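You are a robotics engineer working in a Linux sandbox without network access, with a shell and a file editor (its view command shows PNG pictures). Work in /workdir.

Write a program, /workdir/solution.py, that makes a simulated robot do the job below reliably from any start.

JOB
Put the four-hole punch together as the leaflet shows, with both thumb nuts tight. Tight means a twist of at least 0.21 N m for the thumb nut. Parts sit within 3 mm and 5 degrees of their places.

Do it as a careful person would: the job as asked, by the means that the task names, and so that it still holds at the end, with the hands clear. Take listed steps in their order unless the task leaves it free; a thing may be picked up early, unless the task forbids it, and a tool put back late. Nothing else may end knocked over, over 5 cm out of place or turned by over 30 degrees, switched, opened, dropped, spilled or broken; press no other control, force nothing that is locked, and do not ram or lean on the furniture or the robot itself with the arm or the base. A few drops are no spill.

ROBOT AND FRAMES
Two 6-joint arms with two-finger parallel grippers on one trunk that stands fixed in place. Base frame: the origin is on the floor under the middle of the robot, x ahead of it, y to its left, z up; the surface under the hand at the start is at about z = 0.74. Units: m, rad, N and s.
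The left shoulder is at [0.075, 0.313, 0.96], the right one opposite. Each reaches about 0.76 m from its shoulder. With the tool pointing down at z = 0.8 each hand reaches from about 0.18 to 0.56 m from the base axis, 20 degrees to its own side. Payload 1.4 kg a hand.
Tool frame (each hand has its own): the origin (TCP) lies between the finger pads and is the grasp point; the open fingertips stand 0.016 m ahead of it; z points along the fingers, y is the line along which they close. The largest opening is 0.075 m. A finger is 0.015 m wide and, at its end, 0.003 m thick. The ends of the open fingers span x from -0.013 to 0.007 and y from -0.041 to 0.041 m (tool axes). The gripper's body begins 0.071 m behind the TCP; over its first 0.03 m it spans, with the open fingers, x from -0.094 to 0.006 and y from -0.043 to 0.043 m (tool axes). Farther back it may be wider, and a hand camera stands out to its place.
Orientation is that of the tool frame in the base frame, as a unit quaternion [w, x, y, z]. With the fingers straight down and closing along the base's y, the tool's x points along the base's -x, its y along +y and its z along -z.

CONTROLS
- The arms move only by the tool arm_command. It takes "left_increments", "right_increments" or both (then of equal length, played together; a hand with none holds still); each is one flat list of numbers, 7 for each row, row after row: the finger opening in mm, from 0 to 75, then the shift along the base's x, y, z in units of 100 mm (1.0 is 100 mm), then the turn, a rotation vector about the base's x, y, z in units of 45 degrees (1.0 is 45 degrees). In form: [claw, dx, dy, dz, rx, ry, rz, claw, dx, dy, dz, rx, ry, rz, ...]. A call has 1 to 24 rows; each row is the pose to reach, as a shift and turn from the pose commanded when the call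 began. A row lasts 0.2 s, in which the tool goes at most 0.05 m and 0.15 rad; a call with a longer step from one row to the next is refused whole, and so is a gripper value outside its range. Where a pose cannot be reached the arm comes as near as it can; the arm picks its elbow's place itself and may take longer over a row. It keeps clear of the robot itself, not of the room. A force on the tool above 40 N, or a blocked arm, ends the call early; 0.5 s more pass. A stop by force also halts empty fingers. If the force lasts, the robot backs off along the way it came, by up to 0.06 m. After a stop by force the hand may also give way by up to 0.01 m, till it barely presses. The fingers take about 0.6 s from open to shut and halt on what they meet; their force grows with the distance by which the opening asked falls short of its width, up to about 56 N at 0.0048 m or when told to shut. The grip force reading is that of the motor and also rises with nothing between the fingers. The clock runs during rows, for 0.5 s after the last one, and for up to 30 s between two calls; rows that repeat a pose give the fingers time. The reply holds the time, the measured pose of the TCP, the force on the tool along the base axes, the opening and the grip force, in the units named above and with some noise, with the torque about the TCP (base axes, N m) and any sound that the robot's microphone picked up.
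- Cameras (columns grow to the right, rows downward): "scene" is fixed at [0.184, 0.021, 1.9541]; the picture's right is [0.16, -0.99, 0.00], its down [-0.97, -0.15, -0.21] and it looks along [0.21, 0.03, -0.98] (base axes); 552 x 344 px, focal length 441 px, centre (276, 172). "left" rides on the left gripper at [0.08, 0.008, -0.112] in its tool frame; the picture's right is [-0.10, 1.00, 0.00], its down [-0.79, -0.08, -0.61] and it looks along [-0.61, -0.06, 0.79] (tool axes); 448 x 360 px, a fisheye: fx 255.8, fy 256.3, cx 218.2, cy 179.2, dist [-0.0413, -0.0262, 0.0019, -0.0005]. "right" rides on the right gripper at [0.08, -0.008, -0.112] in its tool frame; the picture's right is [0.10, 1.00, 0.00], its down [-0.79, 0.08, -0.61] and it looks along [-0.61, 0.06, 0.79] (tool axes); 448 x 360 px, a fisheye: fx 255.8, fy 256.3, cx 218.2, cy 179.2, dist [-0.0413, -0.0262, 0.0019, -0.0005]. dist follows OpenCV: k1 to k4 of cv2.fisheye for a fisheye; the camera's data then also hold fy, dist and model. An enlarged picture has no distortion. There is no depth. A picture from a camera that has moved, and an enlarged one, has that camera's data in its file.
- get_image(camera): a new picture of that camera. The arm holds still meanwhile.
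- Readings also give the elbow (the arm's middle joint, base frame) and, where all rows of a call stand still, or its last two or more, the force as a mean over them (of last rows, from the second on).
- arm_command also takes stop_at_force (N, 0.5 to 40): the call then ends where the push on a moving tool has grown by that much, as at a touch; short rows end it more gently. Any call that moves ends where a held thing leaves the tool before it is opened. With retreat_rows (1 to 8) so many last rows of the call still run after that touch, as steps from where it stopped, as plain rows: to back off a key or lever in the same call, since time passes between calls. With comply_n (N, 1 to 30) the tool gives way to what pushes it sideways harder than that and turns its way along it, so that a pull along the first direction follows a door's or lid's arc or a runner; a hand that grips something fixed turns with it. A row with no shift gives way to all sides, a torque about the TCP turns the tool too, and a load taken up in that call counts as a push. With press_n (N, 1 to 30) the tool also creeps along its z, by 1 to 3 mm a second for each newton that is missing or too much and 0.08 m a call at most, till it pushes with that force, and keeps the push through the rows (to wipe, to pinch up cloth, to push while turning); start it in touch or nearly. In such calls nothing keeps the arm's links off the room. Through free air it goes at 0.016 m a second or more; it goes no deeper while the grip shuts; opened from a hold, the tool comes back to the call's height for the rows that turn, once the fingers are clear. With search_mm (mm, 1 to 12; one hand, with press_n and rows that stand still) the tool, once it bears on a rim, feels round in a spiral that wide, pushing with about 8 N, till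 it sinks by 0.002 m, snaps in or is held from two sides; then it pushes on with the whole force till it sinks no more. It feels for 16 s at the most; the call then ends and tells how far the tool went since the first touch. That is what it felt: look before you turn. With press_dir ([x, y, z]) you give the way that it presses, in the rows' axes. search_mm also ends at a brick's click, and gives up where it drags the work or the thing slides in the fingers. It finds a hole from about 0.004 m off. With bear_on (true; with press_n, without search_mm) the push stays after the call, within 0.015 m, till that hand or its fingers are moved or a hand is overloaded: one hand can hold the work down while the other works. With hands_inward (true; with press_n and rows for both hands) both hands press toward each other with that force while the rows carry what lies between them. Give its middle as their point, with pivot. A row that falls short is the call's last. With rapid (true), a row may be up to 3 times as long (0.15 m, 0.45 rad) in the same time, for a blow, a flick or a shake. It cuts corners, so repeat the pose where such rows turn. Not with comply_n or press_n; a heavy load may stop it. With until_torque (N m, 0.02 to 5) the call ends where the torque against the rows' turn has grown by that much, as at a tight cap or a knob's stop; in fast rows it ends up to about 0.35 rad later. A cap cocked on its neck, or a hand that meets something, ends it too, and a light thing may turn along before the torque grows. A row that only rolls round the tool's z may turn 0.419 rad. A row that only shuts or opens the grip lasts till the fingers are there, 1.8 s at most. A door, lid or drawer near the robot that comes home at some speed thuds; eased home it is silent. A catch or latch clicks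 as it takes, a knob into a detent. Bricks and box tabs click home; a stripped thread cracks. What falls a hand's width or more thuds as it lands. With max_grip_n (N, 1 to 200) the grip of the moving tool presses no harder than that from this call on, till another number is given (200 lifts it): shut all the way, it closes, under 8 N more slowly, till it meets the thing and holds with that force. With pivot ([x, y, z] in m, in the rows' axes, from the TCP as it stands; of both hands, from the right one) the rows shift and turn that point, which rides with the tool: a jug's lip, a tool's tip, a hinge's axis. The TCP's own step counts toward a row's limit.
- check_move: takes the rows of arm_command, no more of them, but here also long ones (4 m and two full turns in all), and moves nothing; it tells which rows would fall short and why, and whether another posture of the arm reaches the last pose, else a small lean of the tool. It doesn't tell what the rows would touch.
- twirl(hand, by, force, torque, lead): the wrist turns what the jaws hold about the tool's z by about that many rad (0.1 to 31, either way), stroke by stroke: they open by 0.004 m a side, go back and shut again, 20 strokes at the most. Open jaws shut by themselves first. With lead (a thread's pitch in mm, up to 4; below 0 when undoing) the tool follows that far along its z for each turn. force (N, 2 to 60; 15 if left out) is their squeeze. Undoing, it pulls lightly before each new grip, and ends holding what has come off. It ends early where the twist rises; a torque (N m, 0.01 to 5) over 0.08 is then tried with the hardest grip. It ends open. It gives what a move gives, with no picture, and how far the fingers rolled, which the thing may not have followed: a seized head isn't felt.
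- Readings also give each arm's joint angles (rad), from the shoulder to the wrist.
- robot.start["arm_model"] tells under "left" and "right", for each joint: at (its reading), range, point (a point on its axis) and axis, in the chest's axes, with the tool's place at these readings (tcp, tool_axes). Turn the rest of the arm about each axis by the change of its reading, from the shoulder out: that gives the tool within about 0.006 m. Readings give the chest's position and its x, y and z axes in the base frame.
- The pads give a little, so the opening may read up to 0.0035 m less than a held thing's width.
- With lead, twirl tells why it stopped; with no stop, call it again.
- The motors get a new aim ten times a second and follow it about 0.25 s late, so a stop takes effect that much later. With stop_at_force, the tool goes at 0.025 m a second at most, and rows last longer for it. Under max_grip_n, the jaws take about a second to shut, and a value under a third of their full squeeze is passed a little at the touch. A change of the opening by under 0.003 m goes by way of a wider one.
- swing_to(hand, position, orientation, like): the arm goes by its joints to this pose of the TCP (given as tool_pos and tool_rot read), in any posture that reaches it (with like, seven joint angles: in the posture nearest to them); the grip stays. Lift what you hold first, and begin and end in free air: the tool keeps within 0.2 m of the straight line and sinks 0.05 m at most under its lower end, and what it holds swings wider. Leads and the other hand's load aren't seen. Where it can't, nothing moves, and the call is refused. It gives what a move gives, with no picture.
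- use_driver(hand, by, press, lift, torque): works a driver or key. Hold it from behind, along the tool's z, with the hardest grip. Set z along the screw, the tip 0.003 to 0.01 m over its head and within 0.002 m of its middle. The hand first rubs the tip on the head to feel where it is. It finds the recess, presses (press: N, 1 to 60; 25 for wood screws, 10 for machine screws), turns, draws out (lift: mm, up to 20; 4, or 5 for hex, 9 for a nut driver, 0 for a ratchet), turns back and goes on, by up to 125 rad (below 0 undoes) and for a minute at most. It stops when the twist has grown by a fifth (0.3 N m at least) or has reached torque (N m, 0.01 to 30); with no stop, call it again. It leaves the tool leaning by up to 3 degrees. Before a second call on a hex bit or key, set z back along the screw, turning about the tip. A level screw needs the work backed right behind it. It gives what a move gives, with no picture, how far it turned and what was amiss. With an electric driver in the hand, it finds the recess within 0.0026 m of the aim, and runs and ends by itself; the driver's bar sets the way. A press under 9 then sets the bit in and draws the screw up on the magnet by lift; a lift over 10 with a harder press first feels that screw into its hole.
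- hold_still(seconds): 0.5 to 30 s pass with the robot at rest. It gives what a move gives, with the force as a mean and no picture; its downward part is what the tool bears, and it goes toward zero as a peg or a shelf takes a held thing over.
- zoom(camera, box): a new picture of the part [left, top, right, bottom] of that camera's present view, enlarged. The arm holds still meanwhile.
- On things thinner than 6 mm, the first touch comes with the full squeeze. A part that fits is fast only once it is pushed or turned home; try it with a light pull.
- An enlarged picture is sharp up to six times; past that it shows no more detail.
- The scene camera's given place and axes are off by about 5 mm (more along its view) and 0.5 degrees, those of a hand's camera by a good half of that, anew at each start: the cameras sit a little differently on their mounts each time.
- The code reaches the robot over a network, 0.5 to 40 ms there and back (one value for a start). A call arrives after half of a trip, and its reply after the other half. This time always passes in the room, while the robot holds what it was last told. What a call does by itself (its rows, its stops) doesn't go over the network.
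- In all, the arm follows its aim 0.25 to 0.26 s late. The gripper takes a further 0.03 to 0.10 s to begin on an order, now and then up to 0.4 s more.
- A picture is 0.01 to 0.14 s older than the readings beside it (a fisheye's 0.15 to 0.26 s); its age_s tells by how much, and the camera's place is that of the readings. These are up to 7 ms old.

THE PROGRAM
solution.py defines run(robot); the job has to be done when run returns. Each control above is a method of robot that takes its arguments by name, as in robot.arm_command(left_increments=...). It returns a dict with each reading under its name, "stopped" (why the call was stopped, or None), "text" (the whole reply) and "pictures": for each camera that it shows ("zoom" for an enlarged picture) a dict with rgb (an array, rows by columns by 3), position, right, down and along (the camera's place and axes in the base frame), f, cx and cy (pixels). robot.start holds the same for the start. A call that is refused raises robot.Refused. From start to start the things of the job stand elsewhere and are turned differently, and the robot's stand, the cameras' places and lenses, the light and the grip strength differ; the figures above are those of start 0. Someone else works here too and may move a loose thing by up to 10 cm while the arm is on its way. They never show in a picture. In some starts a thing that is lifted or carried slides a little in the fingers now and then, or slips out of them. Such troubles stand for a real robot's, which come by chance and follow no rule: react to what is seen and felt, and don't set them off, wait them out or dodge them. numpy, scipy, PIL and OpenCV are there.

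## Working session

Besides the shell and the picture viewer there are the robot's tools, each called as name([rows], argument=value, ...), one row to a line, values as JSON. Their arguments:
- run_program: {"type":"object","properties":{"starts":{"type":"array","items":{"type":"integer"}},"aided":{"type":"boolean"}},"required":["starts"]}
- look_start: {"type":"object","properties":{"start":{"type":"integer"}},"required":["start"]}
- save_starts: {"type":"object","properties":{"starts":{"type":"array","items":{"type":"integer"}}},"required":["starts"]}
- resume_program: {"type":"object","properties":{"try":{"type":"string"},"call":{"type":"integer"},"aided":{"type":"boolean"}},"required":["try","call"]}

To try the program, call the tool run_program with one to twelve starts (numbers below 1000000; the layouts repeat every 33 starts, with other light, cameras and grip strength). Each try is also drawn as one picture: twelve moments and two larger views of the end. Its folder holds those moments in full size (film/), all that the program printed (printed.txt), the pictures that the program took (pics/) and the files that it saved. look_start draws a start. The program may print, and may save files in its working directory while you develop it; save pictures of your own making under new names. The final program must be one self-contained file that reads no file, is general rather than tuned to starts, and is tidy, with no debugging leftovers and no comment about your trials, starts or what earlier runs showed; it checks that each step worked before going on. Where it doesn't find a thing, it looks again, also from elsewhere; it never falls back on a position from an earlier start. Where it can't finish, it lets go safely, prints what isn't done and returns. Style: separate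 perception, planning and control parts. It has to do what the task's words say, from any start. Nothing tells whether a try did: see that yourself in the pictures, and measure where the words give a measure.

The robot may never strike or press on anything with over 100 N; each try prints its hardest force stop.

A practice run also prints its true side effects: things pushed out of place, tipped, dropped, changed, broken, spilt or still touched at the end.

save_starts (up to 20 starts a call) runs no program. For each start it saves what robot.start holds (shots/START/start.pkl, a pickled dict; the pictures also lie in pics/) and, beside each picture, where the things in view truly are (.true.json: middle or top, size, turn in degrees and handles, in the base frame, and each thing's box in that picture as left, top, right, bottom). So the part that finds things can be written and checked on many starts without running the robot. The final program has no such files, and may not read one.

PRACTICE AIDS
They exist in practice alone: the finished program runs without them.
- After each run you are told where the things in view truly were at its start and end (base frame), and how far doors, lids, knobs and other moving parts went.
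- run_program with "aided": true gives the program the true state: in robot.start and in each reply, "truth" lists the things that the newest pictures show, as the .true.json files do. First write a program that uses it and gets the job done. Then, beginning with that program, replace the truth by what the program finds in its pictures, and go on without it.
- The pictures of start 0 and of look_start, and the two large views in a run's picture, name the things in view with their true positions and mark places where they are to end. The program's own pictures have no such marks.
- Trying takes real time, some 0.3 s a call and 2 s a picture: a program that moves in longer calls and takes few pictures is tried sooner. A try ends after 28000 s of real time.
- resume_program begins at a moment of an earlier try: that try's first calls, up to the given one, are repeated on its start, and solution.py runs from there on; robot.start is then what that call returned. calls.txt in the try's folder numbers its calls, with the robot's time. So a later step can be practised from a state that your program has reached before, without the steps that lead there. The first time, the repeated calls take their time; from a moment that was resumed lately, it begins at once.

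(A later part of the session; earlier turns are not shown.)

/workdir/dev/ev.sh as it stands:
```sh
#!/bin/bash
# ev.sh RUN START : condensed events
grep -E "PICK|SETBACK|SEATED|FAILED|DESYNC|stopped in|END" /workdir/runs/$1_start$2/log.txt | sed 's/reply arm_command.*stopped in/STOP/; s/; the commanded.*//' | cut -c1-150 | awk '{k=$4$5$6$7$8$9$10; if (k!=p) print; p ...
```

run_program(starts=[1,2,3,4,6,7,8,10,11,14,16,17], aided=true)

```text
start 1: the program ran to its end; ended at 1402 s after 1113 calls; force stops 0; side effects: none; picture: runs/035_start1/film.png
truly, at the start (base frame, m): punch base middle [0.354, -0.172, 0.773], turned 148.0 degrees; punch die middle [0.256, 0.3, 0.748], turned 76.0 degrees; return spring middle [0.182, 0.227, 0.753], turned 17.0 degrees; punch pin middle [0.243, -0.608, 0.764], turned 157.0 degrees; punch die middle [0.454, 0.368, 0.748], turned -40.0 degrees; return spring middle [0.356, 0.148, 0.753], turned -13.0 degrees; punch pin middle [0.641, -0.49, 0.764], turned -162.0 degrees; punch die middle [0.572, -0.005, 0.748], turned -18.0 degrees; return spring middle [0.642, 0.32, 0.753], turned 117.0 degrees; punch pin middle [0.517, -0.447, 0.764], turned -43.0 degrees; punch die middle [0.413, 0.347, 0.748], turned -123.0 degrees; return spring middle [0.536, 0.14, 0.753], turned -6.0 degrees; punch pin middle [0.565, -0.255, 0.764], turned 174.0 degrees; spacer collar middle [0.398, 0.138, 0.746], turned 1.0 degrees; spacer collar middle [0.414, 0.016, 0.746], turned 59.0 degrees; paper bed middle [0.365, 0.08, 0.749], turned 1.0 degrees
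truly, at the end (base frame, m): punch base middle [0.354, -0.172, 0.773], turned 148.0 degrees; punch die middle [0.246, -0.119, 0.759], turned 141.0 degrees; return spring middle [0.182, 0.227, 0.753], turned 17.0 degrees; punch pin middle [0.243, -0.608, 0.764], turned 157.0 degrees; punch die middle [0.45, -0.247, 0.759], turned -97.0 degrees; return spring middle [0.356, 0.148, 0.753], turned -13.0 degrees; punch pin middle [0.641, -0.49, 0.764], turned -162.0 degrees; return spring middle [0.642, 0.32, 0.753], turned 117.0 degrees; punch pin middle [0.517, -0.447, 0.764], turned -43.0 degrees; punch die middle [0.313, -0.162, 0.759], turned -158.0 degrees; return spring middle [0.536, 0.14, 0.753], turned -6.0 degrees; punch pin middle [0.565, -0.255, 0.764], turned 174.0 degrees; spacer collar middle [0.214, -0.1, 0.774], turned -7.0 degrees; spacer collar middle [0.482, -0.267, 0.774], turned 16.0 degrees; paper bed middle [0.351, -0.177, 0.767], turned 148.0 degrees; guide bar middle [0.348, -0.184, 0.788], turned -32.0 degrees
Not finished: a thumb nut isn't found. Still to be fitted: thumb nut, spring, pin, handle bar.

start 2: the program ran to its end; ended at 1568 s after 898 calls; force stops 0; side effects: none; picture: runs/035_start2/film.png
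truly, at the start (base frame, m): punch base middle [0.448, -0.031, 0.773], turned -89.0 degrees; punch die middle [0.297, 0.164, 0.748], turned 160.0 degrees; return spring middle [0.4, 0.413, 0.753], turned -120.0 degrees; punch pin middle [0.676, -0.468, 0.764], turned 160.0 degrees; punch die middle [0.327, 0.107, 0.748], turned 92.0 degrees; return spring middle [0.368, 0.299, 0.759], turned -149.0 degrees; punch pin middle [0.238, -0.393, 0.764], turned -7.0 degrees; punch die middle [0.251, -0.031, 0.748], turned -80.0 degrees; return spring middle [0.691, 0.322, 0.753], turned 2.0 degrees; punch pin middle [0.538, -0.197, 0.764], turned -102.0 degrees; punch die middle [0.401, 0.342, 0.749], turned -178.0 degrees; return spring middle [0.306, 0.058, 0.753], turned -130.0 degrees; punch pin middle [0.646, -0.368, 0.764], turned -82.0 degrees; spacer collar middle [0.356, 0.421, 0.746], turned -91.0 degrees; spacer collar middle [0.59, 0.238, 0.746], turned 69.0 degrees; paper bed middle [0.575, 0.009, 0.749], turned -84.0 degrees
truly, at the end (base frame, m): punch base middle [0.448, -0.031, 0.773], turned -89.0 degrees; punch die middle [0.459, 0.089, 0.759], turned 84.0 degrees; return spring middle [0.459, 0.01, 0.806], turned 126.0 degrees; punch pin middle [0.46, 0.09, 0.806], turned -148.0 degrees; punch die middle [0.461, 0.01, 0.759], turned -9.0 degrees; return spring middle [0.46, 0.089, 0.806], turned 96.0 degrees; punch pin middle [0.462, -0.15, 0.806], turned 109.0 degrees; punch die middle [0.462, -0.151, 0.759], turned -53.0 degrees; return spring middle [0.462, -0.07, 0.806], turned -38.0 degrees; punch pin middle [0.461, -0.07, 0.806], turned 98.0 degrees; punch die middle [0.462, -0.071, 0.759], turned 105.0 degrees; return spring middle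 [0.463, -0.151, 0.806], turned -143.0 degrees; punch pin middle [0.461, 0.01, 0.806], turned -34.0 degrees; spacer collar middle [0.46, 0.127, 0.774], turned 167.0 degrees; spacer collar middle [0.463, -0.189, 0.774], turned 18.0 degrees; paper bed middle [0.453, -0.031, 0.767], turned -89.0 degrees
The punch is put together, and both thumb nuts are tight.

start 3: the program ran to its end; ended at 2034 s after 1300 calls; force stops 0; side effects: none; picture: runs/035_start3/film.png
truly, at the start (base frame, m): punch base middle [0.418, 0.022, 0.773], turned -91.0 degrees; punch die middle [0.268, 0.283, 0.748], turned -147.0 degrees; return spring middle [0.269, 0.465, 0.753], turned -128.0 degrees; punch pin middle [0.502, -0.118, 0.764], turned -119.0 degrees; punch die middle [0.317, 0.083, 0.748], turned 50.0 degrees; return spring middle [0.274, 0.039, 0.753], turned 124.0 degrees; punch pin middle [0.427, -0.451, 0.764], turned -55.0 degrees; punch die middle [0.665, 0.244, 0.748], turned -163.0 degrees; return spring middle [0.348, 0.342, 0.759], turned 177.0 degrees; punch pin middle [0.363, -0.408, 0.77], turned 139.0 degrees; punch die middle [0.488, 0.29, 0.748], turned -36.0 degrees; return spring middle [0.611, 0.238, 0.753], turned -164.0 degrees; punch pin middle [0.53, -0.081, 0.764], turned -113.0 degrees; spacer collar middle [0.522, 0.126, 0.746], turned -121.0 degrees; spacer collar middle [0.346, 0.253, 0.746], turned 35.0 degrees; paper bed middle [0.553, 0.508, 0.749], turned -170.0 degrees
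truly, at the end (base frame, m): punch base middle [0.418, 0.022, 0.773], turned -91.0 degrees; punch die middle [0.433, 0.142, 0.759], turned 166.0 degrees; return spring middle [0.433, 0.143, 0.806], turned -136.0 degrees; punch pin middle [0.432, 0.062, 0.806], turned 165.0 degrees; punch die middle [0.431, 0.062, 0.759], turned 128.0 degrees; return spring middle [0.43, -0.099, 0.806], turned -157.0 degrees; punch pin middle [0.431, -0.018, 0.806], turned -74.0 degrees; punch die middle [0.429, -0.098, 0.759], turned 143.0 degrees; return spring middle [0.432, 0.063, 0.806], turned -169.0 degrees; punch pin middle [0.43, -0.099, 0.806], turned 24.0 degrees; return spring middle [0.432, -0.019, 0.806], turned 122.0 degrees; punch pin middle [0.433, 0.141, 0.806], turned 153.0 degrees; spacer collar middle [0.429, -0.137, 0.774], turned -153.0 degrees; spacer collar middle [0.434, 0.18, 0.774], turned 76.0 degrees; paper bed middle [0.424, 0.021, 0.767], turned -91.0 degrees; guide bar middle [0.431, 0.022, 0.788], turned 89.0 degrees
Not finished: call cap. Still to be fitted: handle bar.

start 4: the program ran to its end; ended at 1333 s after 764 calls; force stops 0; side effects: none; picture: runs/035_start4/film.png
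truly, at the start (base frame, m): punch base middle [0.463, -0.067, 0.773], turned -90.0 degrees; punch die middle [0.704, 0.31, 0.748], turned 124.0 degrees; return spring middle [0.577, 0.149, 0.753], turned 118.0 degrees; punch pin middle [0.384, -0.18, 0.764], turned -54.0 degrees; punch die middle [0.611, 0.395, 0.748], turned -170.0 degrees; return spring middle [0.444, 0.195, 0.753], turned -154.0 degrees; punch pin middle [0.337, -0.174, 0.764], turned 119.0 degrees; punch die middle [0.486, 0.239, 0.748], turned 167.0 degrees; return spring middle [0.547, 0.212, 0.753], turned 157.0 degrees; punch pin middle [0.309, -0.491, 0.764], turned -56.0 degrees; punch die middle [0.494, 0.441, 0.748], turned -76.0 degrees; return spring middle [0.443, 0.159, 0.753], turned -78.0 degrees; punch pin middle [0.302, -0.212, 0.764], turned 169.0 degrees; spacer collar middle [0.422, 0.347, 0.752], turned 84.0 degrees; spacer collar middle [0.591, 0.042, 0.746], turned -47.0 degrees; paper bed middle [0.36, 0.033, 0.749], turned -91.0 degrees
truly, at the end (base frame, m): punch base middle [0.463, -0.067, 0.773], turned -90.0 degrees; punch die middle [0.476, -0.187, 0.759], turned 70.0 degrees; return spring middle [0.478, -0.187, 0.806], turned 86.0 degrees; punch pin middle [0.477, 0.054, 0.806], turned -38.0 degrees; punch die middle [0.476, -0.107, 0.759], turned 136.0 degrees; return spring middle [0.476, 0.053, 0.806], turned -136.0 degrees; punch pin middle [0.476, -0.106, 0.806], turned -164.0 degrees; punch die middle [0.477, 0.053, 0.759], turned -20.0 degrees; return spring middle [0.476, -0.105, 0.806], turned 124.0 degrees; punch pin middle [0.476, -0.026, 0.806], turned 115.0 degrees; punch die middle [0.476, -0.026, 0.759], turned -142.0 degrees; return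 spring middle [0.476, -0.026, 0.806], turned -91.0 degrees; punch pin middle [0.476, -0.186, 0.806], turned -127.0 degrees; spacer collar middle [0.477, 0.092, 0.774], turned 174.0 degrees; spacer collar middle [0.476, -0.225, 0.774], turned -75.0 degrees; paper bed middle [0.469, -0.066, 0.767], turned -90.0 degrees
The punch is put together, and both thumb nuts are tight.

start 6: the program ran to its end; ended at 944 s after 1014 calls; force stops 0; side effects: none; picture: runs/035_start6/film.png
truly, at the start (base frame, m): punch base middle [0.454, 0.027, 0.773], turned 81.0 degrees; punch die middle [0.394, 0.427, 0.748], turned -32.0 degrees; return spring middle [0.564, 0.274, 0.753], turned 70.0 degrees; punch pin middle [0.437, -0.548, 0.764], turned -51.0 degrees; punch die middle [0.496, 0.429, 0.748], turned -78.0 degrees; return spring middle [0.23, 0.466, 0.753], turned -111.0 degrees; punch pin middle [0.616, -0.298, 0.764], turned -112.0 degrees; return spring middle [0.554, 0.11, 0.753], turned -176.0 degrees; punch pin middle [0.383, -0.489, 0.77], turned -119.0 degrees; punch die middle [0.418, 0.468, 0.748], turned -84.0 degrees; return spring middle [0.206, 0.299, 0.753], turned -108.0 degrees; punch pin middle [0.667, -0.305, 0.764], turned 12.0 degrees; spacer collar middle [0.395, 0.379, 0.746], turned -50.0 degrees; spacer collar middle [0.338, 0.424, 0.746], turned 29.0 degrees; paper bed middle [0.221, 0.003, 0.749], turned -96.0 degrees; guide bar middle [0.389, -0.259, 0.748], turned 6.0 degrees
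truly, at the end (base frame, m): punch base middle [0.454, 0.027, 0.773], turned 81.0 degrees; punch die middle [0.459, 0.148, 0.759], turned -105.0 degrees; return spring middle [0.564, 0.274, 0.753], turned 70.0 degrees; punch pin middle [0.437, -0.548, 0.764], turned -51.0 degrees; punch die middle [0.435, -0.01, 0.759], turned -138.0 degrees; return spring middle [0.23, 0.466, 0.753], turned -111.0 degrees; punch pin middle [0.616, -0.298, 0.764], turned -112.0 degrees; return spring middle [0.554, 0.11, 0.753], turned -176.0 degrees; punch pin middle [0.383, -0.489, 0.77], turned -119.0 degrees; punch die middle [0.447, 0.069, 0.759], turned 12.0 degrees; return spring middle [0.206, 0.299, 0.753], turned -108.0 degrees; punch pin middle [0.667, -0.305, 0.764], turned 12.0 degrees; spacer collar middle [0.395, 0.379, 0.746], turned -50.0 degrees; spacer collar middle [0.338, 0.424, 0.746], turned 29.0 degrees; paper bed middle [0.221, 0.003, 0.749], turned -96.0 degrees; guide bar middle [0.389, -0.259, 0.748], turned 6.0 degrees
Not finished: no paper bed is within reach. Still to be fitted: paper bed, collar, guide bar, thumb nut, spring, pin, handle bar.

start 7: the program ran to its end; ended at 1873 s after 1300 calls; force stops 0; side effects: none; picture: runs/035_start7/film.png
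truly, at the start (base frame, m): punch base middle [0.486, 0.045, 0.773], turned -83.0 degrees; punch die middle [0.595, 0.223, 0.748], turned -70.0 degrees; return spring middle [0.511, 0.542, 0.753], turned 135.0 degrees; punch pin middle [0.762, -0.244, 0.764], turned 107.0 degrees; punch die middle [0.616, 0.051, 0.748], turned -55.0 degrees; return spring middle [0.369, 0.151, 0.753], turned 57.0 degrees; punch pin middle [0.717, -0.323, 0.764], turned -98.0 degrees; punch die middle [0.651, 0.466, 0.748], turned 56.0 degrees; return spring middle [0.388, 0.381, 0.759], turned -149.0 degrees; punch pin middle [0.66, -0.336, 0.764], turned -76.0 degrees; punch die middle [0.401, 0.552, 0.748], turned 179.0 degrees; return spring middle [0.503, 0.347, 0.753], turned -125.0 degrees; punch pin middle [0.399, -0.399, 0.77], turned 74.0 degrees; spacer collar middle [0.306, 0.378, 0.746], turned 159.0 degrees; spacer collar middle [0.305, 0.115, 0.746], turned -9.0 degrees; paper bed middle [0.485, 0.287, 0.749], turned 1.0 degrees
truly, at the end (base frame, m): punch base middle [0.487, 0.045, 0.773], turned -83.0 degrees; punch die middle [0.494, 0.087, 0.759], turned -106.0 degrees; return spring middle [0.515, -0.072, 0.806], turned 79.0 degrees; punch pin middle [0.762, -0.244, 0.764], turned 107.0 degrees; punch die middle [0.505, 0.007, 0.759], turned -6.0 degrees; return spring middle [0.495, 0.087, 0.806], turned 141.0 degrees; punch pin middle [0.717, -0.323, 0.764], turned -98.0 degrees; punch die middle [0.514, -0.072, 0.759], turned 103.0 degrees; return spring middle [0.484, 0.168, 0.806], turned -100.0 degrees; punch pin middle [0.352, 0.006, 0.764], turned -29.0 degrees; punch die middle [0.484, 0.166, 0.759], turned 82.0 degrees; return spring middle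 [0.588, 0.013, 0.747], turned 68.0 degrees; punch pin middle [0.514, -0.071, 0.806], turned 49.0 degrees; spacer collar middle [0.479, 0.204, 0.774], turned -162.0 degrees; spacer collar middle [0.519, -0.11, 0.774], turned -44.0 degrees; paper bed middle [0.492, 0.045, 0.767], turned -83.0 degrees
Not finished: call cap. Still to be fitted: spring, pin, handle bar.

start 8: the program ran to its end; ended at 1849 s after 1063 calls; force stops 0; side effects: none; picture: runs/035_start8/film.png
truly, at the start (base frame, m): punch base middle [0.537, -0.041, 0.773], turned 101.0 degrees; punch die middle [0.401, 0.008, 0.748], turned -18.0 degrees; return spring middle [0.367, -0.041, 0.753], turned 36.0 degrees; punch pin middle [0.69, -0.366, 0.764], turned 124.0 degrees; punch die middle [0.364, 0.11, 0.748], turned -180.0 degrees; return spring middle [0.768, 0.29, 0.753], turned 84.0 degrees; punch pin middle [0.478, -0.516, 0.764], turned -108.0 degrees; punch die middle [0.329, -0.001, 0.748], turned -21.0 degrees; return spring middle [0.403, 0.38, 0.753], turned -179.0 degrees; punch pin middle [0.638, -0.161, 0.764], turned -115.0 degrees; punch die middle [0.324, 0.266, 0.748], turned -8.0 degrees; return spring middle [0.661, 0.296, 0.753], turned -8.0 degrees; punch pin middle [0.734, -0.299, 0.764], turned 15.0 degrees; spacer collar middle [0.427, 0.245, 0.746], turned 2.0 degrees; spacer collar middle [0.491, 0.436, 0.746], turned -162.0 degrees; paper bed middle [0.48, 0.188, 0.749], turned 0.0 degrees
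truly, at the end (base frame, m): punch base middle [0.537, -0.041, 0.773], turned 101.0 degrees; punch die middle [0.532, -0.083, 0.759], turned -25.0 degrees; return spring middle [0.545, -0.16, 0.806], turned -174.0 degrees; punch pin middle [0.516, -0.004, 0.806], turned 130.0 degrees; punch die middle [0.517, -0.004, 0.759], turned -174.0 degrees; return spring middle [0.53, -0.081, 0.806], turned 37.0 degrees; punch pin middle [0.546, -0.161, 0.806], turned -148.0 degrees; punch die middle [0.546, -0.161, 0.759], turned 140.0 degrees; return spring middle [0.502, 0.076, 0.806], turned 157.0 degrees; punch pin middle [0.531, -0.083, 0.806], turned -169.0 degrees; punch die middle [0.501, 0.075, 0.759], turned -133.0 degrees; return spring middle [0.517, -0.004, 0.806], turned -46.0 degrees; punch pin middle [0.501, 0.074, 0.806], turned 40.0 degrees; spacer collar middle [0.494, 0.112, 0.774], turned 77.0 degrees; spacer collar middle [0.554, -0.199, 0.774], turned 83.0 degrees; paper bed middle [0.532, -0.043, 0.767], turned 101.0 degrees
The punch is put together, and both thumb nuts are tight.

start 10: the program ran to its end; ended at 2043 s after 1300 calls; force stops 0; side effects: none; picture: runs/035_start10/film.png
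truly, at the start (base frame, m): punch base middle [0.365, 0.05, 0.773], turned -90.0 degrees; punch die middle [0.235, 0.1, 0.748], turned 72.0 degrees; return spring middle [0.368, 0.481, 0.753], turned -153.0 degrees; punch pin middle [0.498, -0.038, 0.764], turned 47.0 degrees; punch die middle [0.621, 0.384, 0.748], turned 5.0 degrees; return spring middle [0.205, 0.456, 0.753], turned -150.0 degrees; punch pin middle [0.579, -0.323, 0.764], turned 40.0 degrees; punch die middle [0.361, 0.411, 0.754], turned -99.0 degrees; return spring middle [0.567, 0.355, 0.753], turned 8.0 degrees; punch pin middle [0.228, -0.414, 0.764], turned 93.0 degrees; punch die middle [0.529, 0.008, 0.748], turned 106.0 degrees; return spring middle [0.45, 0.082, 0.753], turned -93.0 degrees; punch pin middle [0.275, -0.404, 0.764], turned 18.0 degrees; spacer collar middle [0.411, 0.514, 0.746], turned 176.0 degrees; spacer collar middle [0.328, 0.533, 0.746], turned 31.0 degrees; paper bed middle [0.368, 0.295, 0.749], turned 0.0 degrees
truly, at the end (base frame, m): punch base middle [0.365, 0.05, 0.773], turned -90.0 degrees; punch die middle [0.378, 0.17, 0.759], turned 77.0 degrees; return spring middle [0.377, 0.089, 0.806], turned -142.0 degrees; punch pin middle [0.377, 0.17, 0.806], turned -54.0 degrees; return spring middle [0.378, 0.17, 0.806], turned -177.0 degrees; punch pin middle [0.376, 0.009, 0.796], turned -105.0 degrees; punch die middle [0.378, 0.09, 0.759], turned -69.0 degrees; punch die middle [0.378, -0.07, 0.759], turned 77.0 degrees; return spring middle [0.386, 0.022, 0.805], turned 153.0 degrees; punch pin middle [0.377, 0.09, 0.806], turned 86.0 degrees; spacer collar middle [0.378, -0.109, 0.774], turned 86.0 degrees; spacer collar middle [0.378, 0.208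, 0.774], turned -21.0 degrees; paper bed middle [0.371, 0.049, 0.767], turned -90.0 degrees; guide bar middle [0.377, 0.05, 0.788], turned 90.0 degrees; press bar middle [0.38, -0.24, 0.751], turned 0.0 degrees; thumb nut middle [0.378, 0.208, 0.802], turned 150.0 degrees
Not finished: call cap. Still to be fitted: pin, handle bar.

start 11: the program ran to its end; ended at 1568 s after 925 calls; force stops 0; side effects: none; picture: runs/035_start11/film.png
truly, at the start (base frame, m): punch base middle [0.47, -0.155, 0.773], turned -88.0 degrees; punch die middle [0.674, 0.256, 0.748], turned -16.0 degrees; return spring middle [0.324, 0.286, 0.753], turned 72.0 degrees; punch pin middle [0.741, -0.444, 0.764], turned 69.0 degrees; punch die middle [0.373, -0.092, 0.748], turned -56.0 degrees; return spring middle [0.704, 0.154, 0.753], turned -49.0 degrees; punch pin middle [0.356, -0.187, 0.764], turned 139.0 degrees; punch die middle [0.314, 0.021, 0.748], turned -40.0 degrees; punch pin middle [0.669, -0.392, 0.764], turned 16.0 degrees; punch die middle [0.292, -0.051, 0.748], turned -176.0 degrees; return spring middle [0.406, 0.144, 0.753], turned 96.0 degrees; punch pin middle [0.484, -0.613, 0.764], turned -50.0 degrees; spacer collar middle [0.326, 0.151, 0.746], turned 114.0 degrees; spacer collar middle [0.581, 0.323, 0.746], turned 22.0 degrees; paper bed middle [0.48, 0.088, 0.749], turned 0.0 degrees; guide bar middle [0.441, -0.391, 0.748], turned 0.0 degrees
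truly, at the end (base frame, m): punch base middle [0.47, -0.155, 0.773], turned -88.0 degrees; punch die middle [0.479, -0.035, 0.759], turned -21.0 degrees; return spring middle [0.481, -0.114, 0.806], turned 87.0 degrees; punch pin middle [0.48, -0.034, 0.806], turned 110.0 degrees; punch die middle [0.484, -0.195, 0.759], turned -50.0 degrees; return spring middle [0.484, -0.194, 0.806], turned -86.0 degrees; punch pin middle [0.487, -0.274, 0.806], turned -166.0 degrees; punch die middle [0.481, -0.115, 0.759], turned -44.0 degrees; return spring middle [0.487, -0.275, 0.806], turned -8.0 degrees; punch pin middle [0.482, -0.114, 0.806], turned 52.0 degrees; punch die middle [0.486, -0.274, 0.759], turned -143.0 degrees; return spring middle [0.479, -0.035, 0.806], turned 75.0 degrees; punch pin middle [0.484, -0.194, 0.806], turned -179.0 degrees; spacer collar middle [0.487, -0.313, 0.774], turned 25.0 degrees; spacer collar middle [0.479, 0.003, 0.774], turned -18.0 degrees; paper bed middle [0.476, -0.155, 0.767], turned -88.0 degrees
The punch is put together, and both thumb nuts are tight.

start 14: the program ran to its end; ended at 1887 s after 1157 calls; force stops 0; side effects: none; picture: runs/035_start14/film.png
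truly, at the start (base frame, m): punch base middle [0.371, 0.055, 0.773], turned -92.0 degrees; punch die middle [0.234, 0.359, 0.748], turned -70.0 degrees; return spring middle [0.454, 0.183, 0.753], turned 2.0 degrees; punch pin middle [0.445, -0.395, 0.77], turned -11.0 degrees; punch die middle [0.512, 0.11, 0.748], turned -169.0 degrees; return spring middle [0.18, 0.438, 0.753], turned -101.0 degrees; punch pin middle [0.511, -0.259, 0.764], turned 116.0 degrees; punch die middle [0.499, 0.22, 0.748], turned -163.0 degrees; return spring middle [0.652, 0.41, 0.753], turned 145.0 degrees; punch pin middle [0.51, -0.034, 0.764], turned 90.0 degrees; punch die middle [0.441, 0.342, 0.748], turned -122.0 degrees; return spring middle [0.23, 0.418, 0.753], turned -71.0 degrees; punch pin middle [0.323, -0.448, 0.764], turned -78.0 degrees; spacer collar middle [0.258, 0.116, 0.746], turned 17.0 degrees; spacer collar middle [0.362, 0.494, 0.746], turned -66.0 degrees; paper bed middle [0.38, 0.288, 0.749], turned 0.0 degrees
truly, at the end (base frame, m): punch base middle [0.371, 0.055, 0.773], turned -92.0 degrees; punch die middle [0.387, 0.175, 0.759], turned -125.0 degrees; return spring middle [0.385, 0.094, 0.806], turned -178.0 degrees; punch pin middle [0.38, -0.066, 0.806], turned 24.0 degrees; punch die middle [0.38, -0.065, 0.759], turned -9.0 degrees; return spring middle [0.38, -0.065, 0.806], turned -8.0 degrees; punch pin middle [0.382, 0.014, 0.806], turned 148.0 degrees; punch die middle [0.383, 0.014, 0.759], turned 175.0 degrees; return spring middle [0.383, 0.016, 0.806], turned 64.0 degrees; punch pin middle [0.385, 0.094, 0.806], turned 77.0 degrees; punch die middle [0.384, 0.094, 0.759], turned 87.0 degrees; return spring middle [0.388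, 0.174, 0.806], turned -171.0 degrees; punch pin middle [0.388, 0.174, 0.806], turned 18.0 degrees; spacer collar middle [0.389, 0.213, 0.774], turned 46.0 degrees; spacer collar middle [0.38, -0.104, 0.774], turned 177.0 degrees; paper bed middle [0.376, 0.056, 0.767], turned -92.0 degrees
The punch is put together, and both thumb nuts are tight.

start 16: the program ran to its end; ended at 1434 s after 907 calls; force stops 0; side effects: none; picture: runs/035_start16/film.png
truly, at the start (base frame, m): punch base middle [0.378, -0.216, 0.773], turned 170.0 degrees; punch die middle [0.337, 0.167, 0.75], turned -173.0 degrees; return spring middle [0.201, -0.094, 0.753], turned 8.0 degrees; punch pin middle [0.249, -0.439, 0.764], turned 5.0 degrees; punch die middle [0.604, 0.083, 0.748], turned 129.0 degrees; return spring middle [0.27, -0.076, 0.753], turned -13.0 degrees; punch pin middle [0.46, -0.351, 0.764], turned 156.0 degrees; punch die middle [0.337, 0.212, 0.748], turned -122.0 degrees; return spring middle [0.563, 0.027, 0.753], turned 177.0 degrees; punch pin middle [0.638, -0.629, 0.764], turned -89.0 degrees; punch die middle [0.367, -0.088, 0.748], turned -111.0 degrees; return spring middle [0.537, -0.11, 0.753], turned -71.0 degrees; punch pin middle [0.294, -0.657, 0.77], turned -174.0 degrees; spacer collar middle [0.439, 0.223, 0.746], turned -47.0 degrees; spacer collar middle [0.185, 0.1, 0.746], turned 155.0 degrees; paper bed middle [0.348, -0.012, 0.749], turned 1.0 degrees
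truly, at the end (base frame, m): punch base middle [0.378, -0.216, 0.773], turned 170.0 degrees; punch die middle [0.494, -0.251, 0.759], turned 12.0 degrees; return spring middle [0.201, -0.094, 0.753], turned 8.0 degrees; punch pin middle [0.249, -0.439, 0.764], turned 5.0 degrees; punch die middle [0.336, -0.221, 0.759], turned 92.0 degrees; return spring middle [0.27, -0.076, 0.753], turned -13.0 degrees; punch pin middle [0.46, -0.351, 0.764], turned 156.0 degrees; punch die middle [0.414, -0.236, 0.759], turned -168.0 degrees; return spring middle [0.563, 0.027, 0.753], turned 177.0 degrees; punch pin middle [0.638, -0.629, 0.764], turned -89.0 degrees; punch die middle [0.257, -0.207, 0.759], turned -157.0 degrees; return spring middle [0.537, -0.11, 0.753], turned -71.0 degrees; punch pin middle [0.294, -0.657, 0.77], turned -174.0 degrees; spacer collar middle [0.22, -0.2, 0.774], turned -94.0 degrees; spacer collar middle [0.531, -0.257, 0.774], turned -106.0 degrees; paper bed middle [0.377, -0.222, 0.767], turned 170.0 degrees
Not finished: the thumb nut can't be turned as it is held. Still to be fitted: thumb nut, spring, pin, handle bar.

start 17: the program ran to its end; ended at 923 s after 826 calls; force stops 0; side effects: none; picture: runs/035_start17/film.png
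truly, at the start (base frame, m): punch base middle [0.346, 0.054, 0.773], turned -98.0 degrees; punch die middle [0.612, 0.347, 0.748], turned -118.0 degrees; return spring middle [0.483, 0.345, 0.753], turned -110.0 degrees; punch pin middle [0.352, -0.377, 0.77], turned -126.0 degrees; punch die middle [0.319, 0.535, 0.748], turned -172.0 degrees; return spring middle [0.485, 0.557, 0.753], turned -133.0 degrees; punch pin middle [0.477, -0.324, 0.77], turned -175.0 degrees; punch die middle [0.458, 0.095, 0.748], turned 65.0 degrees; return spring middle [0.597, 0.134, 0.753], turned -17.0 degrees; punch pin middle [0.316, -0.436, 0.764], turned -106.0 degrees; punch die middle [0.605, 0.094, 0.748], turned -39.0 degrees; return spring middle [0.319, 0.483, 0.753], turned -151.0 degrees; punch pin middle [0.55, -0.404, 0.764], turned -60.0 degrees; spacer collar middle [0.785, 0.346, 0.746], turned -164.0 degrees; spacer collar middle [0.713, 0.364, 0.746], turned -26.0 degrees; paper bed middle [0.452, 0.289, 0.749], turned 0.0 degrees
truly, at the end (base frame, m): punch base middle [0.346, 0.054, 0.773], turned -98.0 degrees; punch die middle [0.354, 0.013, 0.759], turned 156.0 degrees; return spring middle [0.483, 0.345, 0.753], turned -110.0 degrees; punch pin middle [0.352, -0.377, 0.77], turned -126.0 degrees; punch die middle [0.374, 0.172, 0.759], turned 148.0 degrees; return spring middle [0.485, 0.557, 0.753], turned -133.0 degrees; punch pin middle [0.477, -0.324, 0.77], turned -175.0 degrees; punch die middle [0.364, 0.092, 0.759], turned -21.0 degrees; return spring middle [0.597, 0.134, 0.753], turned -17.0 degrees; punch pin middle [0.316, -0.436, 0.764], turned -106.0 degrees; punch die middle [0.343, -0.067, 0.759], turned -77.0 degrees; return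 spring middle [0.319, 0.483, 0.753], turned -151.0 degrees; punch pin middle [0.55, -0.404, 0.764], turned -60.0 degrees; spacer collar middle [0.806, 0.394, 0.746], turned 23.0 degrees; spacer collar middle [0.338, -0.104, 0.774], turned -89.0 degrees; paper bed middle [0.352, 0.053, 0.767], turned -97.0 degrees
Not finished: a part can't be brought to its seat. Still to be fitted: collar, guide bar, thumb nut, spring, pin, handle bar.
```

```bash
cd /workdir; for s in 1 6 16 17; do echo "== $s"; dev/ev.sh 035 $s | cut -c1-125 | awk 'NR>3'; done
```

```text
== 1
  219   37  168 SETBACK the die has gone from its place
  253   44  220 PICK die right [502.2 -17.6 748.6] tilt 0 cost 1.2 pitch 0 elbow 0.70 final
  313   45  248 PICK die left [452.7 372.8 748.9] tilt 0 cost 11.2 pitch 52 elbow 2.19 final
  371   46  277 PICK paper bed right [364.   80.8 749.2] tilt 0 cost 6.5 pitch 0 elbow 0.46 final
  442   48  317 PICK collar right [413.7  18.1 749. ] tilt 0 cost 2.2 pitch 0 elbow 1.01 final
  486   49  340 PICK collar left [397.7 139.7 749. ] tilt 0 cost 3.9 pitch 0 elbow 1.48 final
  547   50  367 PICK guide bar right [ 359.9 -350.1  748. ] tilt 0 cost 0.5 pitch 0 elbow 1.80 final
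  607   55  403 PICK thumb nut right [ 525.9 -668.4  749.7] tilt 0 cost 6.7 pitch 38 elbow 1.00 relay
  636   57  419 PICK thumb nut right [ 358.  -304.   746.5] tilt 0 cost 0.8 pitch 0 elbow 1.83 final
  815   58  493   STOP row 6 (right hand): the torque grew by the amount asked
  846   60  525 PICK thumb nut right [ 358.5 -585.6  756.4] tilt 136 cost 26.1 pitch 41 elbow 2.10 relay
  881   63  542 PICK thumb nut right [390.  58. 754.] tilt 90 cost 19.1 pitch 53 elbow 1.47 relay
  887   63  546 SETBACK the thumb nut has gone from its place
  928   69  600 PICK thumb nut left [416.   56.9 747.6] tilt 180 cost 26.8 pitch 38 elbow 1.44 relay
  948   70  607 SETBACK the fingers missed the thumb nut
  992   74  660 PICK thumb nut right [414.9  56.4 746.5] tilt 0 cost 13.6 pitch 0 elbow 0.81 final
 1000   76  665 SETBACK the thumb nut lies differently
 1005   77  668 PICK thumb nut right [417.5  60.4 746.3] tilt 180 cost 27.2 pitch 53 elbow 1.81 relay
 1021   79  675 SETBACK the fingers missed the thumb nut
 1072   85  730 PICK thumb nut right [415.3  63.3 752.6] tilt 180 cost 27.3 pitch 38 elbow 1.32 relay
 1090   86  738 SETBACK the fingers missed the thumb nut
 1142   92  793 PICK thumb nut right [413.6  57.4 745.7] tilt 0 cost 13.9 pitch 0 elbow 0.74 final
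 1152   93  798 SETBACK the thumb nut lies differently
 1157   95  801 PICK thumb nut right [410.7  68.1 746.9] tilt 180 cost 27.7 pitch 52 elbow 1.22 relay
 1176   97  809 SETBACK the fingers missed the thumb nut
 1253  105  913 SETBACK no thumb nut is within reach
 1395  117 1112 FAILED a thumb nut isn't found
 1402  117 1113 END peak 217
== 6
  211   32  181 PICK die left [617.4 222.4 748.2] tilt 0 cost 5.4 pitch 22 elbow 0.48 final
  226   32  188 SETBACK the fingers missed the die
  262   37  240 PICK die left [687.3 208.7 751.9] tilt 84 cost 3.2 pitch 45 elbow 0.86 rake
  286   39  250 PICK die left [650.5 213.4 749.6] tilt 82 cost 16.5 pitch 47 elbow 0.96 relay
  294   39  254 SETBACK the die lies differently
  299   40  257 PICK die left [659.5 216.2 748.4] tilt 93 cost 3.4 pitch 40 elbow 0.86 rake
  320   42  267 PICK die left [624.  219.2 746.6] tilt 89 cost 18.7 pitch 38 elbow 1.14 relay
  348   43  283 PICK die left [346.  152.  749.1] tilt 90 cost 9.3 pitch 30 elbow 1.61 relay
  385   44  302 PICK die right [ 306.  -138.   748.5] tilt 0 cost 0.8 pitch 0 elbow 1.79 final
  425   45  326 SETBACK no paper bed is within reach
  933  146 1013 FAILED no paper bed is within reach
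  944  146 1014 END peak 337
== 16
  234   57  182 PICK die left [337.8 170.5 750.8] tilt 113 cost 14.5 pitch 8 elbow 1.97 relay
  245   57  187 SETBACK the die lies differently
  249   58  190 PICK die left [341.6 168.3 751.9] tilt 104 cost 17.9 pitch 37 elbow 1.76 relay
  282   58  208 PICK die right [ 470.  -120.   748.5] tilt 0 cost 1.1 pitch 8 elbow 1.28 final
  333   61  235 PICK paper bed right [347.8  -6.6 749.2] tilt 0 cost 6.7 pitch 8 elbow 1.42 relay
  364   62  252 PICK paper bed right [373.2  -6.8 749.2] tilt 0 cost 1.2 pitch 0 elbow 1.50 final
  494   65  318 PICK collar left [440.8 228.7 746.6] tilt 0 cost 4.2 pitch 15 elbow 1.49 final
  539   66  341 SETBACK no collar is within reach
  604   88  393 PICK collar left [181.9 108.6 748.5] tilt 0 cost 13.9 pitch 30 elbow 1.71 relay
  635   89  410 PICK collar right [280.   2. 746.] tilt 0 cost 2.2 pitch 0 elbow 1.43 final
  677   90  432 PICK guide bar right [ 371.3 -494.7  748. ] tilt 0 cost 0.6 pitch 0 elbow 1.51 final
  731   91  464 PICK thumb nut right [ 379.9 -417.9  746.7] tilt 0 cost 1.0 pitch 0 elbow 1.63 final
  883   92  527   STOP row 11 (right hand): the torque grew by the amount asked
  907   94  549 PICK thumb nut right [ 395.7 -714.2  750.9] tilt 0 cost 12.8 pitch 0 elbow 0.61 final
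  923   95  558 SETBACK the thumb nut can't be turned as it is held
  941   95  568 PICK thumb nut right [350.   -0.  746.5] tilt 0 cost 11.9 pitch 0 elbow 1.36 final
 1036   96  613 SETBACK the thumb nut doesn't take on its thread
 1080  100  671 PICK thumb nut right [350.   -0.  746.5] tilt 0 cost 11.9 pitch 0 elbow 1.36 final
 1099  100  680 SETBACK the thumb nut can't be turned as it is held
 1112  101  689 PICK thumb nut right [350.   -0.  746.5] tilt 0 cost 11.9 pitch 0 elbow 1.36 final
 1124  101  698 SETBACK the thumb nut can't be turned as it is held
 1137  102  707 PICK thumb nut right [350.   -0.  746.5] tilt 0 cost 11.9 pitch 0 elbow 1.36 final
 1149  103  716 SETBACK the thumb nut can't be turned as it is held
 1162  103  725 PICK thumb nut right [350.   -0.  746.5] tilt 0 cost 11.9 pitch 0 elbow 1.36 final
 1175  104  734 SETBACK the thumb nut can't be turned as it is held
 1188  104  743 PICK thumb nut right [350.   -0.  746.5] tilt 0 cost 11.9 pitch 0 elbow 1.36 final
 1200  105  752 SETBACK the thumb nut can't be turned as it is held
 1213  106  761 PICK thumb nut right [350.   -0.  746.5] tilt 0 cost 11.9 pitch 0 elbow 1.36 final
 1226  106  770 SETBACK the thumb nut can't be turned as it is held
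 1239  107  779 PICK thumb nut right [350.   -0.  746.5] tilt 0 cost 11.9 pitch 0 elbow 1.36 final
 1252  107  788 SETBACK the thumb nut can't be turned as it is held
 1269  108  797 PICK thumb nut right [350.    0.  746.5] tilt 0 cost 11.9 pitch 0 elbow 1.36 final
 1286  109  806 SETBACK the thumb nut can't be turned as it is held
 1299  110  815 PICK thumb nut right [350.    0.  746.5] tilt 0 cost 11.9 pitch 0 elbow 1.36 final
 1312  110  824 SETBACK the thumb nut can't be turned as it is held
 1325  111  833 PICK thumb nut right [350.    0.  746.5] tilt 0 cost 11.9 pitch 0 elbow 1.36 final
 1338  112  842 SETBACK the thumb nut can't be turned as it is held
 1351  112  851 PICK thumb nut right [350.    0.  746.5] tilt 0 cost 11.9 pitch 0 elbow 1.36 final
 1363  113  860 SETBACK the thumb nut can't be turned as it is held
 1376  113  869 PICK thumb nut right [350.    0.  746.5] tilt 0 cost 11.9 pitch 0 elbow 1.36 final
 1388  114  878 SETBACK the thumb nut can't be turned as it is held
 1401  114  887 PICK thumb nut right [350.    0.  746.5] tilt 0 cost 11.9 pitch 0 elbow 1.36 final
 1414  115  896 SETBACK the thumb nut can't be turned as it is held
 1414  115  896 FAILED the thumb nut can't be turned as it is held
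 1434  115  907 END peak 215
== 17
  226   48  183 PICK die left [604.3  93.8 748.5] tilt 0 cost 4.0 pitch 30 elbow 0.84 final
  261   50  206 PICK paper bed left [452.8 289.  749.2] tilt 0 cost 0.8 pitch 8 elbow 1.50 final
  266   50  210 SETBACK the paper bed has gone from its place
  298   74  262 SETBACK no paper bed is within reach
  351  102  311 PICK paper bed left [515.9 298.3 749.6] tilt 2 cost 0.9 pitch 2 elbow 0.85 final
  446  105  352 PICK collar left [712.2 363.6 745.8] tilt 0 cost 9.5 pitch 45 elbow 0.73 final
  499  106  377 PICK collar left [784.  345.4 745.9] tilt 0 cost 11.0 pitch 60 elbow 0.68 rake
  520  108  387 PICK collar left [747.  337.6 743.8] tilt 1 cost 61.6 pitch 55 elbow 0.72 rake
  524  108  391 SETBACK the collar has gone from its place
  559  111  443 PICK collar left [775.3 343.2 745.6] tilt 0 cost 5.5 pitch 60 elbow 0.37 rake
  581  112  453 SETBACK no collar is within reach
  611  114  502 PICK collar left [754.4 354.3 745.3] tilt 0 cost 8.5 pitch 53 elbow 0.58 relay
  626  114  509 SETBACK the fingers missed the collar
  660  117  561 PICK collar left [810.9 393.1 745.6] tilt 0 cost 113.0 pitch 60 elbow 0.29 rake
  682  118  571 SETBACK no collar is within reach
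  712  121  620 PICK collar left [809.8 391.1 746. ] tilt 0 cost 76.3 pitch 60 elbow 0.32 rake
  734  122  630 SETBACK no collar is within reach
  764  124  679 PICK collar left [808.9 393.9 745.4] tilt 0 cost 74.8 pitch 60 elbow 0.33 rake
  786  125  689 SETBACK no collar is within reach
  816  128  738 PICK collar left [806.8 393.6 745.8] tilt 0 cost 71.9 pitch 60 elbow 0.38 rake
  839  129  748 PICK collar left [768.9 402.7 743.4] tilt 0 cost 69.6 pitch 60 elbow 0.78 rake
  857  130  758 PICK collar left [728.9 402.7 743.4] tilt 0 cost 69.4 pitch 45 elbow 0.77 rake
  861  131  762 SETBACK the collar has gone from its place
  894  133  814 PICK collar left [805.2 393.6 745.6] tilt 0 cost 25.3 pitch 60 elbow 0.39 rake
  916  134  824 FAILED a part can't be brought to its seat
  923  134  826 END peak 321
```

```bash
cd /workdir && for s in 3 7 10; do echo "== $s"; dev/ev.sh 035 $s | cut -c1-115 | grep -B1 -E "SETBACK|STOP|FAILED|relay|rake" | grep -v "^--"; done
```

```text
== 3
  216   31  182 PICK die left [663.9 248.2 748.3] tilt 0 cost 5.0 pitch 30 elbow 0.51 final
  264   33  208 PICK paper bed left [550.5 512.2 749.2] tilt 0 cost 6.9 pitch 23 elbow 0.92 relay
  504   39  338 PICK thumb nut right [ 334.2 -163.9  746.5] tilt 0 cost 0.7 pitch 0 elbow 1.78 final
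  654   39  401   STOP row 12 (right hand): the torque grew by the amount asked
  677   41  420 PICK thumb nut right [ 310.1 -395.6  750.4] tilt 0 cost 6.1 pitch 8 elbow 2.11 relay
  709   42  437 PICK thumb nut left [306.  -24.  746.5] tilt 0 cost 0.8 pitch 0 elbow 1.33 final
  859   43  500   STOP row 11 (left hand): the held thing left the tool
  874   43  509   STOP row 8 (left hand): the held thing left the tool
  896   44  530 PICK spring left [265.  467.4 755.3] tilt 0 cost 0.7 pitch 0 elbow 1.95 final
  902   46  534 SETBACK the spring has gone from its place
 1074   53  651 PICK spring left [345.9 344.5 757.8] tilt 0 cost 0.9 pitch 0 elbow 1.83 final
 1123   54  678 SETBACK the spring finds nothing beside its seat
 1429   74  887 PICK handle bar right [ 432.1 -288.7  750. ] tilt 0 cost 2.0 pitch 15 elbow 1.78 final
 1577   77  970 SETBACK the handle bar doesn't go into its seat
 1651   83 1046 PICK handle bar left [ 345. -240.  750.] tilt 0 cost 9.3 pitch 45 elbow 0.60 final
 1798   86 1129 SETBACK the handle bar doesn't go into its seat
 1865   92 1204 PICK handle bar left [495. 270. 750.] tilt 0 cost 2.5 pitch 0 elbow 0.95 final
 2012   94 1287 SETBACK the handle bar doesn't go into its seat
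 2031   95 1300 FAILED call cap
== 7
   67   28  108 PICK die left [402.3 549.6 748.7] tilt 0 cost 0.8 pitch 0 elbow 1.34 final
  109   29  118   STOP row 12 (left hand): the held thing left the tool
  109   29  118 SETBACK the left arm was stopped: stopped in row 12 (left hand): the held thing left the tool
  113   29  121 PICK die left [446.9 431.9 763.5] tilt 0 cost 0.8 pitch 0 elbow 1.41 final
  118   30  125 SETBACK the die has gone from its place
  278   37  241 PICK die left [616.1  43.7 748.6] tilt 0 cost 4.2 pitch 30 elbow 0.70 final
  283   38  245 SETBACK the die has gone from its place
  338   53  298 PICK die right [464.  -65.2 768.7] tilt 115 cost 15.1 pitch 28 elbow 1.56 relay
  347   54  303 SETBACK the die has gone from its place
  389   57  356 PICK die left [654.2 461.5 748. ] tilt 0 cost 4.3 pitch 30 elbow 0.66 final
  395   57  360 SETBACK the die has gone from its place
  428   60  412 PICK die left [617.4  49.6 747.8] tilt 0 cost 5.9 pitch 30 elbow 0.51 final
  447   61  425 SETBACK the punch isn't seen
  538   65  509 PICK die left [652.  461.6 748.7] tilt 0 cost 6.3 pitch 30 elbow 0.52 final
  552   66  516 SETBACK the fingers missed the die
  586   70  568 PICK die left [652.2 488.9 747.5] tilt 90 cost 16.7 pitch 39 elbow 0.88 relay
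  888   78  729 PICK thumb nut right [ 439.  -449.8  746.6] tilt 0 cost 10.1 pitch 15 elbow 1.48 final
 1034   78  793   STOP row 12 (right hand): the torque grew by the amount asked
 1054   80  808 PICK thumb nut right [ 423.2 -312.6  749.9] tilt 27 cost 6.3 pitch 13 elbow 1.60 relay
 1084   80  825 PICK thumb nut left [288.  -34.  746.5] tilt 0 cost 0.8 pitch 0 elbow 1.45 final
 1103   81  836   STOP row 8 (left hand): the held thing left the tool
 1103   81  836 SETBACK the left arm was stopped: stopped in row 8 (left hand): the held thing left the tool
 1107   81  839 PICK thumb nut left [358.7   8.  746.5] tilt 0 cost 0.8 pitch 0 elbow 1.35 final
 1111   81  843 SETBACK the thumb nut has gone from its place
 1145   84  895 PICK thumb nut left [313.   -9.2 749.7] tilt 0 cost 0.8 pitch 0 elbow 1.42 final
 1311   84  964   STOP row 6 (left hand): the torque grew by the amount asked
 1713  100 1181 PICK pin right [ 659.5 -342.3  764.3] tilt 0 cost 6.1 pitch 37 elbow 0.74 final
 1787  101 1215 SETBACK the pin finds no spring to rest on
 1857  108 1288 SETBACK the spring isn't seen on its seat
 1869  108 1300 FAILED call cap
== 10
  480   39  321 PICK thumb nut right [ 493.5 -371.7  752.1] tilt 0 cost 0.8 pitch 0 elbow 1.22 final
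  646   40  390   STOP row 7 (right hand): the torque grew by the amount asked
  671   40  407 PICK thumb nut left [ 246.8 -121.9  747.1] tilt 0 cost 1.2 pitch 0 elbow 0.63 final
  856   42  483   STOP row 5 (left hand): the torque grew by the amount asked
 1170   60  653 PICK pin right [498.7 -35.6 765.3] tilt 0 cost 1.4 pitch 0 elbow 0.79 final
 1224   60  676 SETBACK the pin finds no spring to rest on
 1306   71  751 SETBACK the spring isn't seen on its seat
 1345   74  801 PICK spring right [448.4  46.3 748.6] tilt 83 cost 11.6 pitch 33 elbow 1.50 final
 1394   79  828 SETBACK the spring doesn't sit right
 1531   90  896 PICK pin right [ 580.9 -319.4  764.4] tilt 0 cost 1.5 pitch 0 elbow 0.77 final
 1591   95  926 SETBACK the pin doesn't sit right
 1600   97  927 PICK pin left [381.2  12.6 797.2] tilt 8 cost 7.8 pitch 30 elbow 1.64 final
 1619  102  934 SETBACK the fingers missed the pin
 1679  123  987 PICK pin right [ 274.6 -401.5  765. ] tilt 180 cost 36.4 pitch 37 elbow 1.78 relay
 1718  124 1006 PICK pin left [500.    0.  746.4] tilt 82 cost 11.5 pitch 31 elbow 0.78 final
 1766  126 1032 PICK pin left [405.3 214.8 756.9] tilt 110 cost 10.1 pitch 5 elbow 1.44 rake
 1771  127 1036 SETBACK the pin has gone from its place
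 1876  158 1144 SETBACK the pin doesn't sit right
 1876  159 1144 PICK pin right [382.6  15.8 793.5] tilt 11 cost 13.0 pitch 11 elbow 1.30 final
 1896  165 1151 SETBACK the fingers missed the pin
 1937  178 1205 PICK pin left [409.5 179.6 763.8] tilt 84 cost 1.5 pitch 5 elbow 1.29 rake
 1956  178 1209 SETBACK the pin has gone from its place
 1990  202 1261 SETBACK no pin is within reach
 2038  203 1300 FAILED call cap
```

```bash
cd /workdir && for s in 2 4 8 11 14; do echo "== $s"; dev/ev.sh 035 $s | cut -c1-115 | grep -v "torque grew"| grep -B1 -E "SETBACK|STOP|FAILED|rake" | grep -v "^--"; done; grep -h DOUBT runs/035*/log.txt
```

```text
== 2
  294   48  207 PICK die right [ 294.  -136.   748.5] tilt 0 cost 0.9 pitch 0 elbow 1.86 final
  307   48  214 SETBACK the fingers missed the die
  843   61  522 PICK thumb nut right [ 365.1 -386.5  746.7] tilt 17 cost 6.9 pitch 11 elbow 1.78 relay
  849   61  526 SETBACK the thumb nut lies differently
  853   62  529 PICK thumb nut right [ 364.  -387.2  749.2] tilt 30 cost 6.6 pitch 0 elbow 2.00 relay
  861   63  533 SETBACK the thumb nut lies differently
== 4
== 8
  319   46  230 PICK paper bed right [293.  -60.  749.2] tilt 0 cost 5.7 pitch 23 elbow 1.20 final
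  528   51  329 SETBACK the paper bed doesn't go into its seat
 1392   74  803 PICK spring left [661.2 295.4 753.1] tilt 0 cost 4.8 pitch 30 elbow 0.56 final
 1440   77  829 PICK spring left [767.1 289.8 753. ] tilt 0 cost 3.4 pitch 60 elbow 0.56 rake
== 11
  584   41  380 PICK thumb nut right [ 360.  -308.   746.5] tilt 0 cost 0.8 pitch 0 elbow 1.81 final
  733   42  443   STOP row 17 (right hand): the held thing left the tool
  754   44  459 PICK thumb nut right [ 722.  -524.6  746.6] tilt 0 cost 3.1 pitch 55 elbow 0.54 rake
  779   45  470 DESYNC [27.  24.1 16.3  1.9  4.  -4. ] [-0.2  1.2  0.3  0.6 -0.6 -0.6] [-0.2  1.3  0.1  0.7 -0.6 -0
  790   46  477 SETBACK the fingers missed the thumb nut
== 14
 1178   56  669 PICK pin right [ 320.5 -448.1  764.7] tilt 0 cost 0.7 pitch 0 elbow 1.75 final
 1281   59  727 SETBACK the pin doesn't go into its seat
 1522   72  893 PICK pin right [510.9 -35.8 767.4] tilt 0 cost 2.4 pitch 15 elbow 0.72 final
 1653   75  959 SETBACK the pin finds no spring to rest on
 1714   81 1024 SETBACK the spring isn't seen on its seat
```

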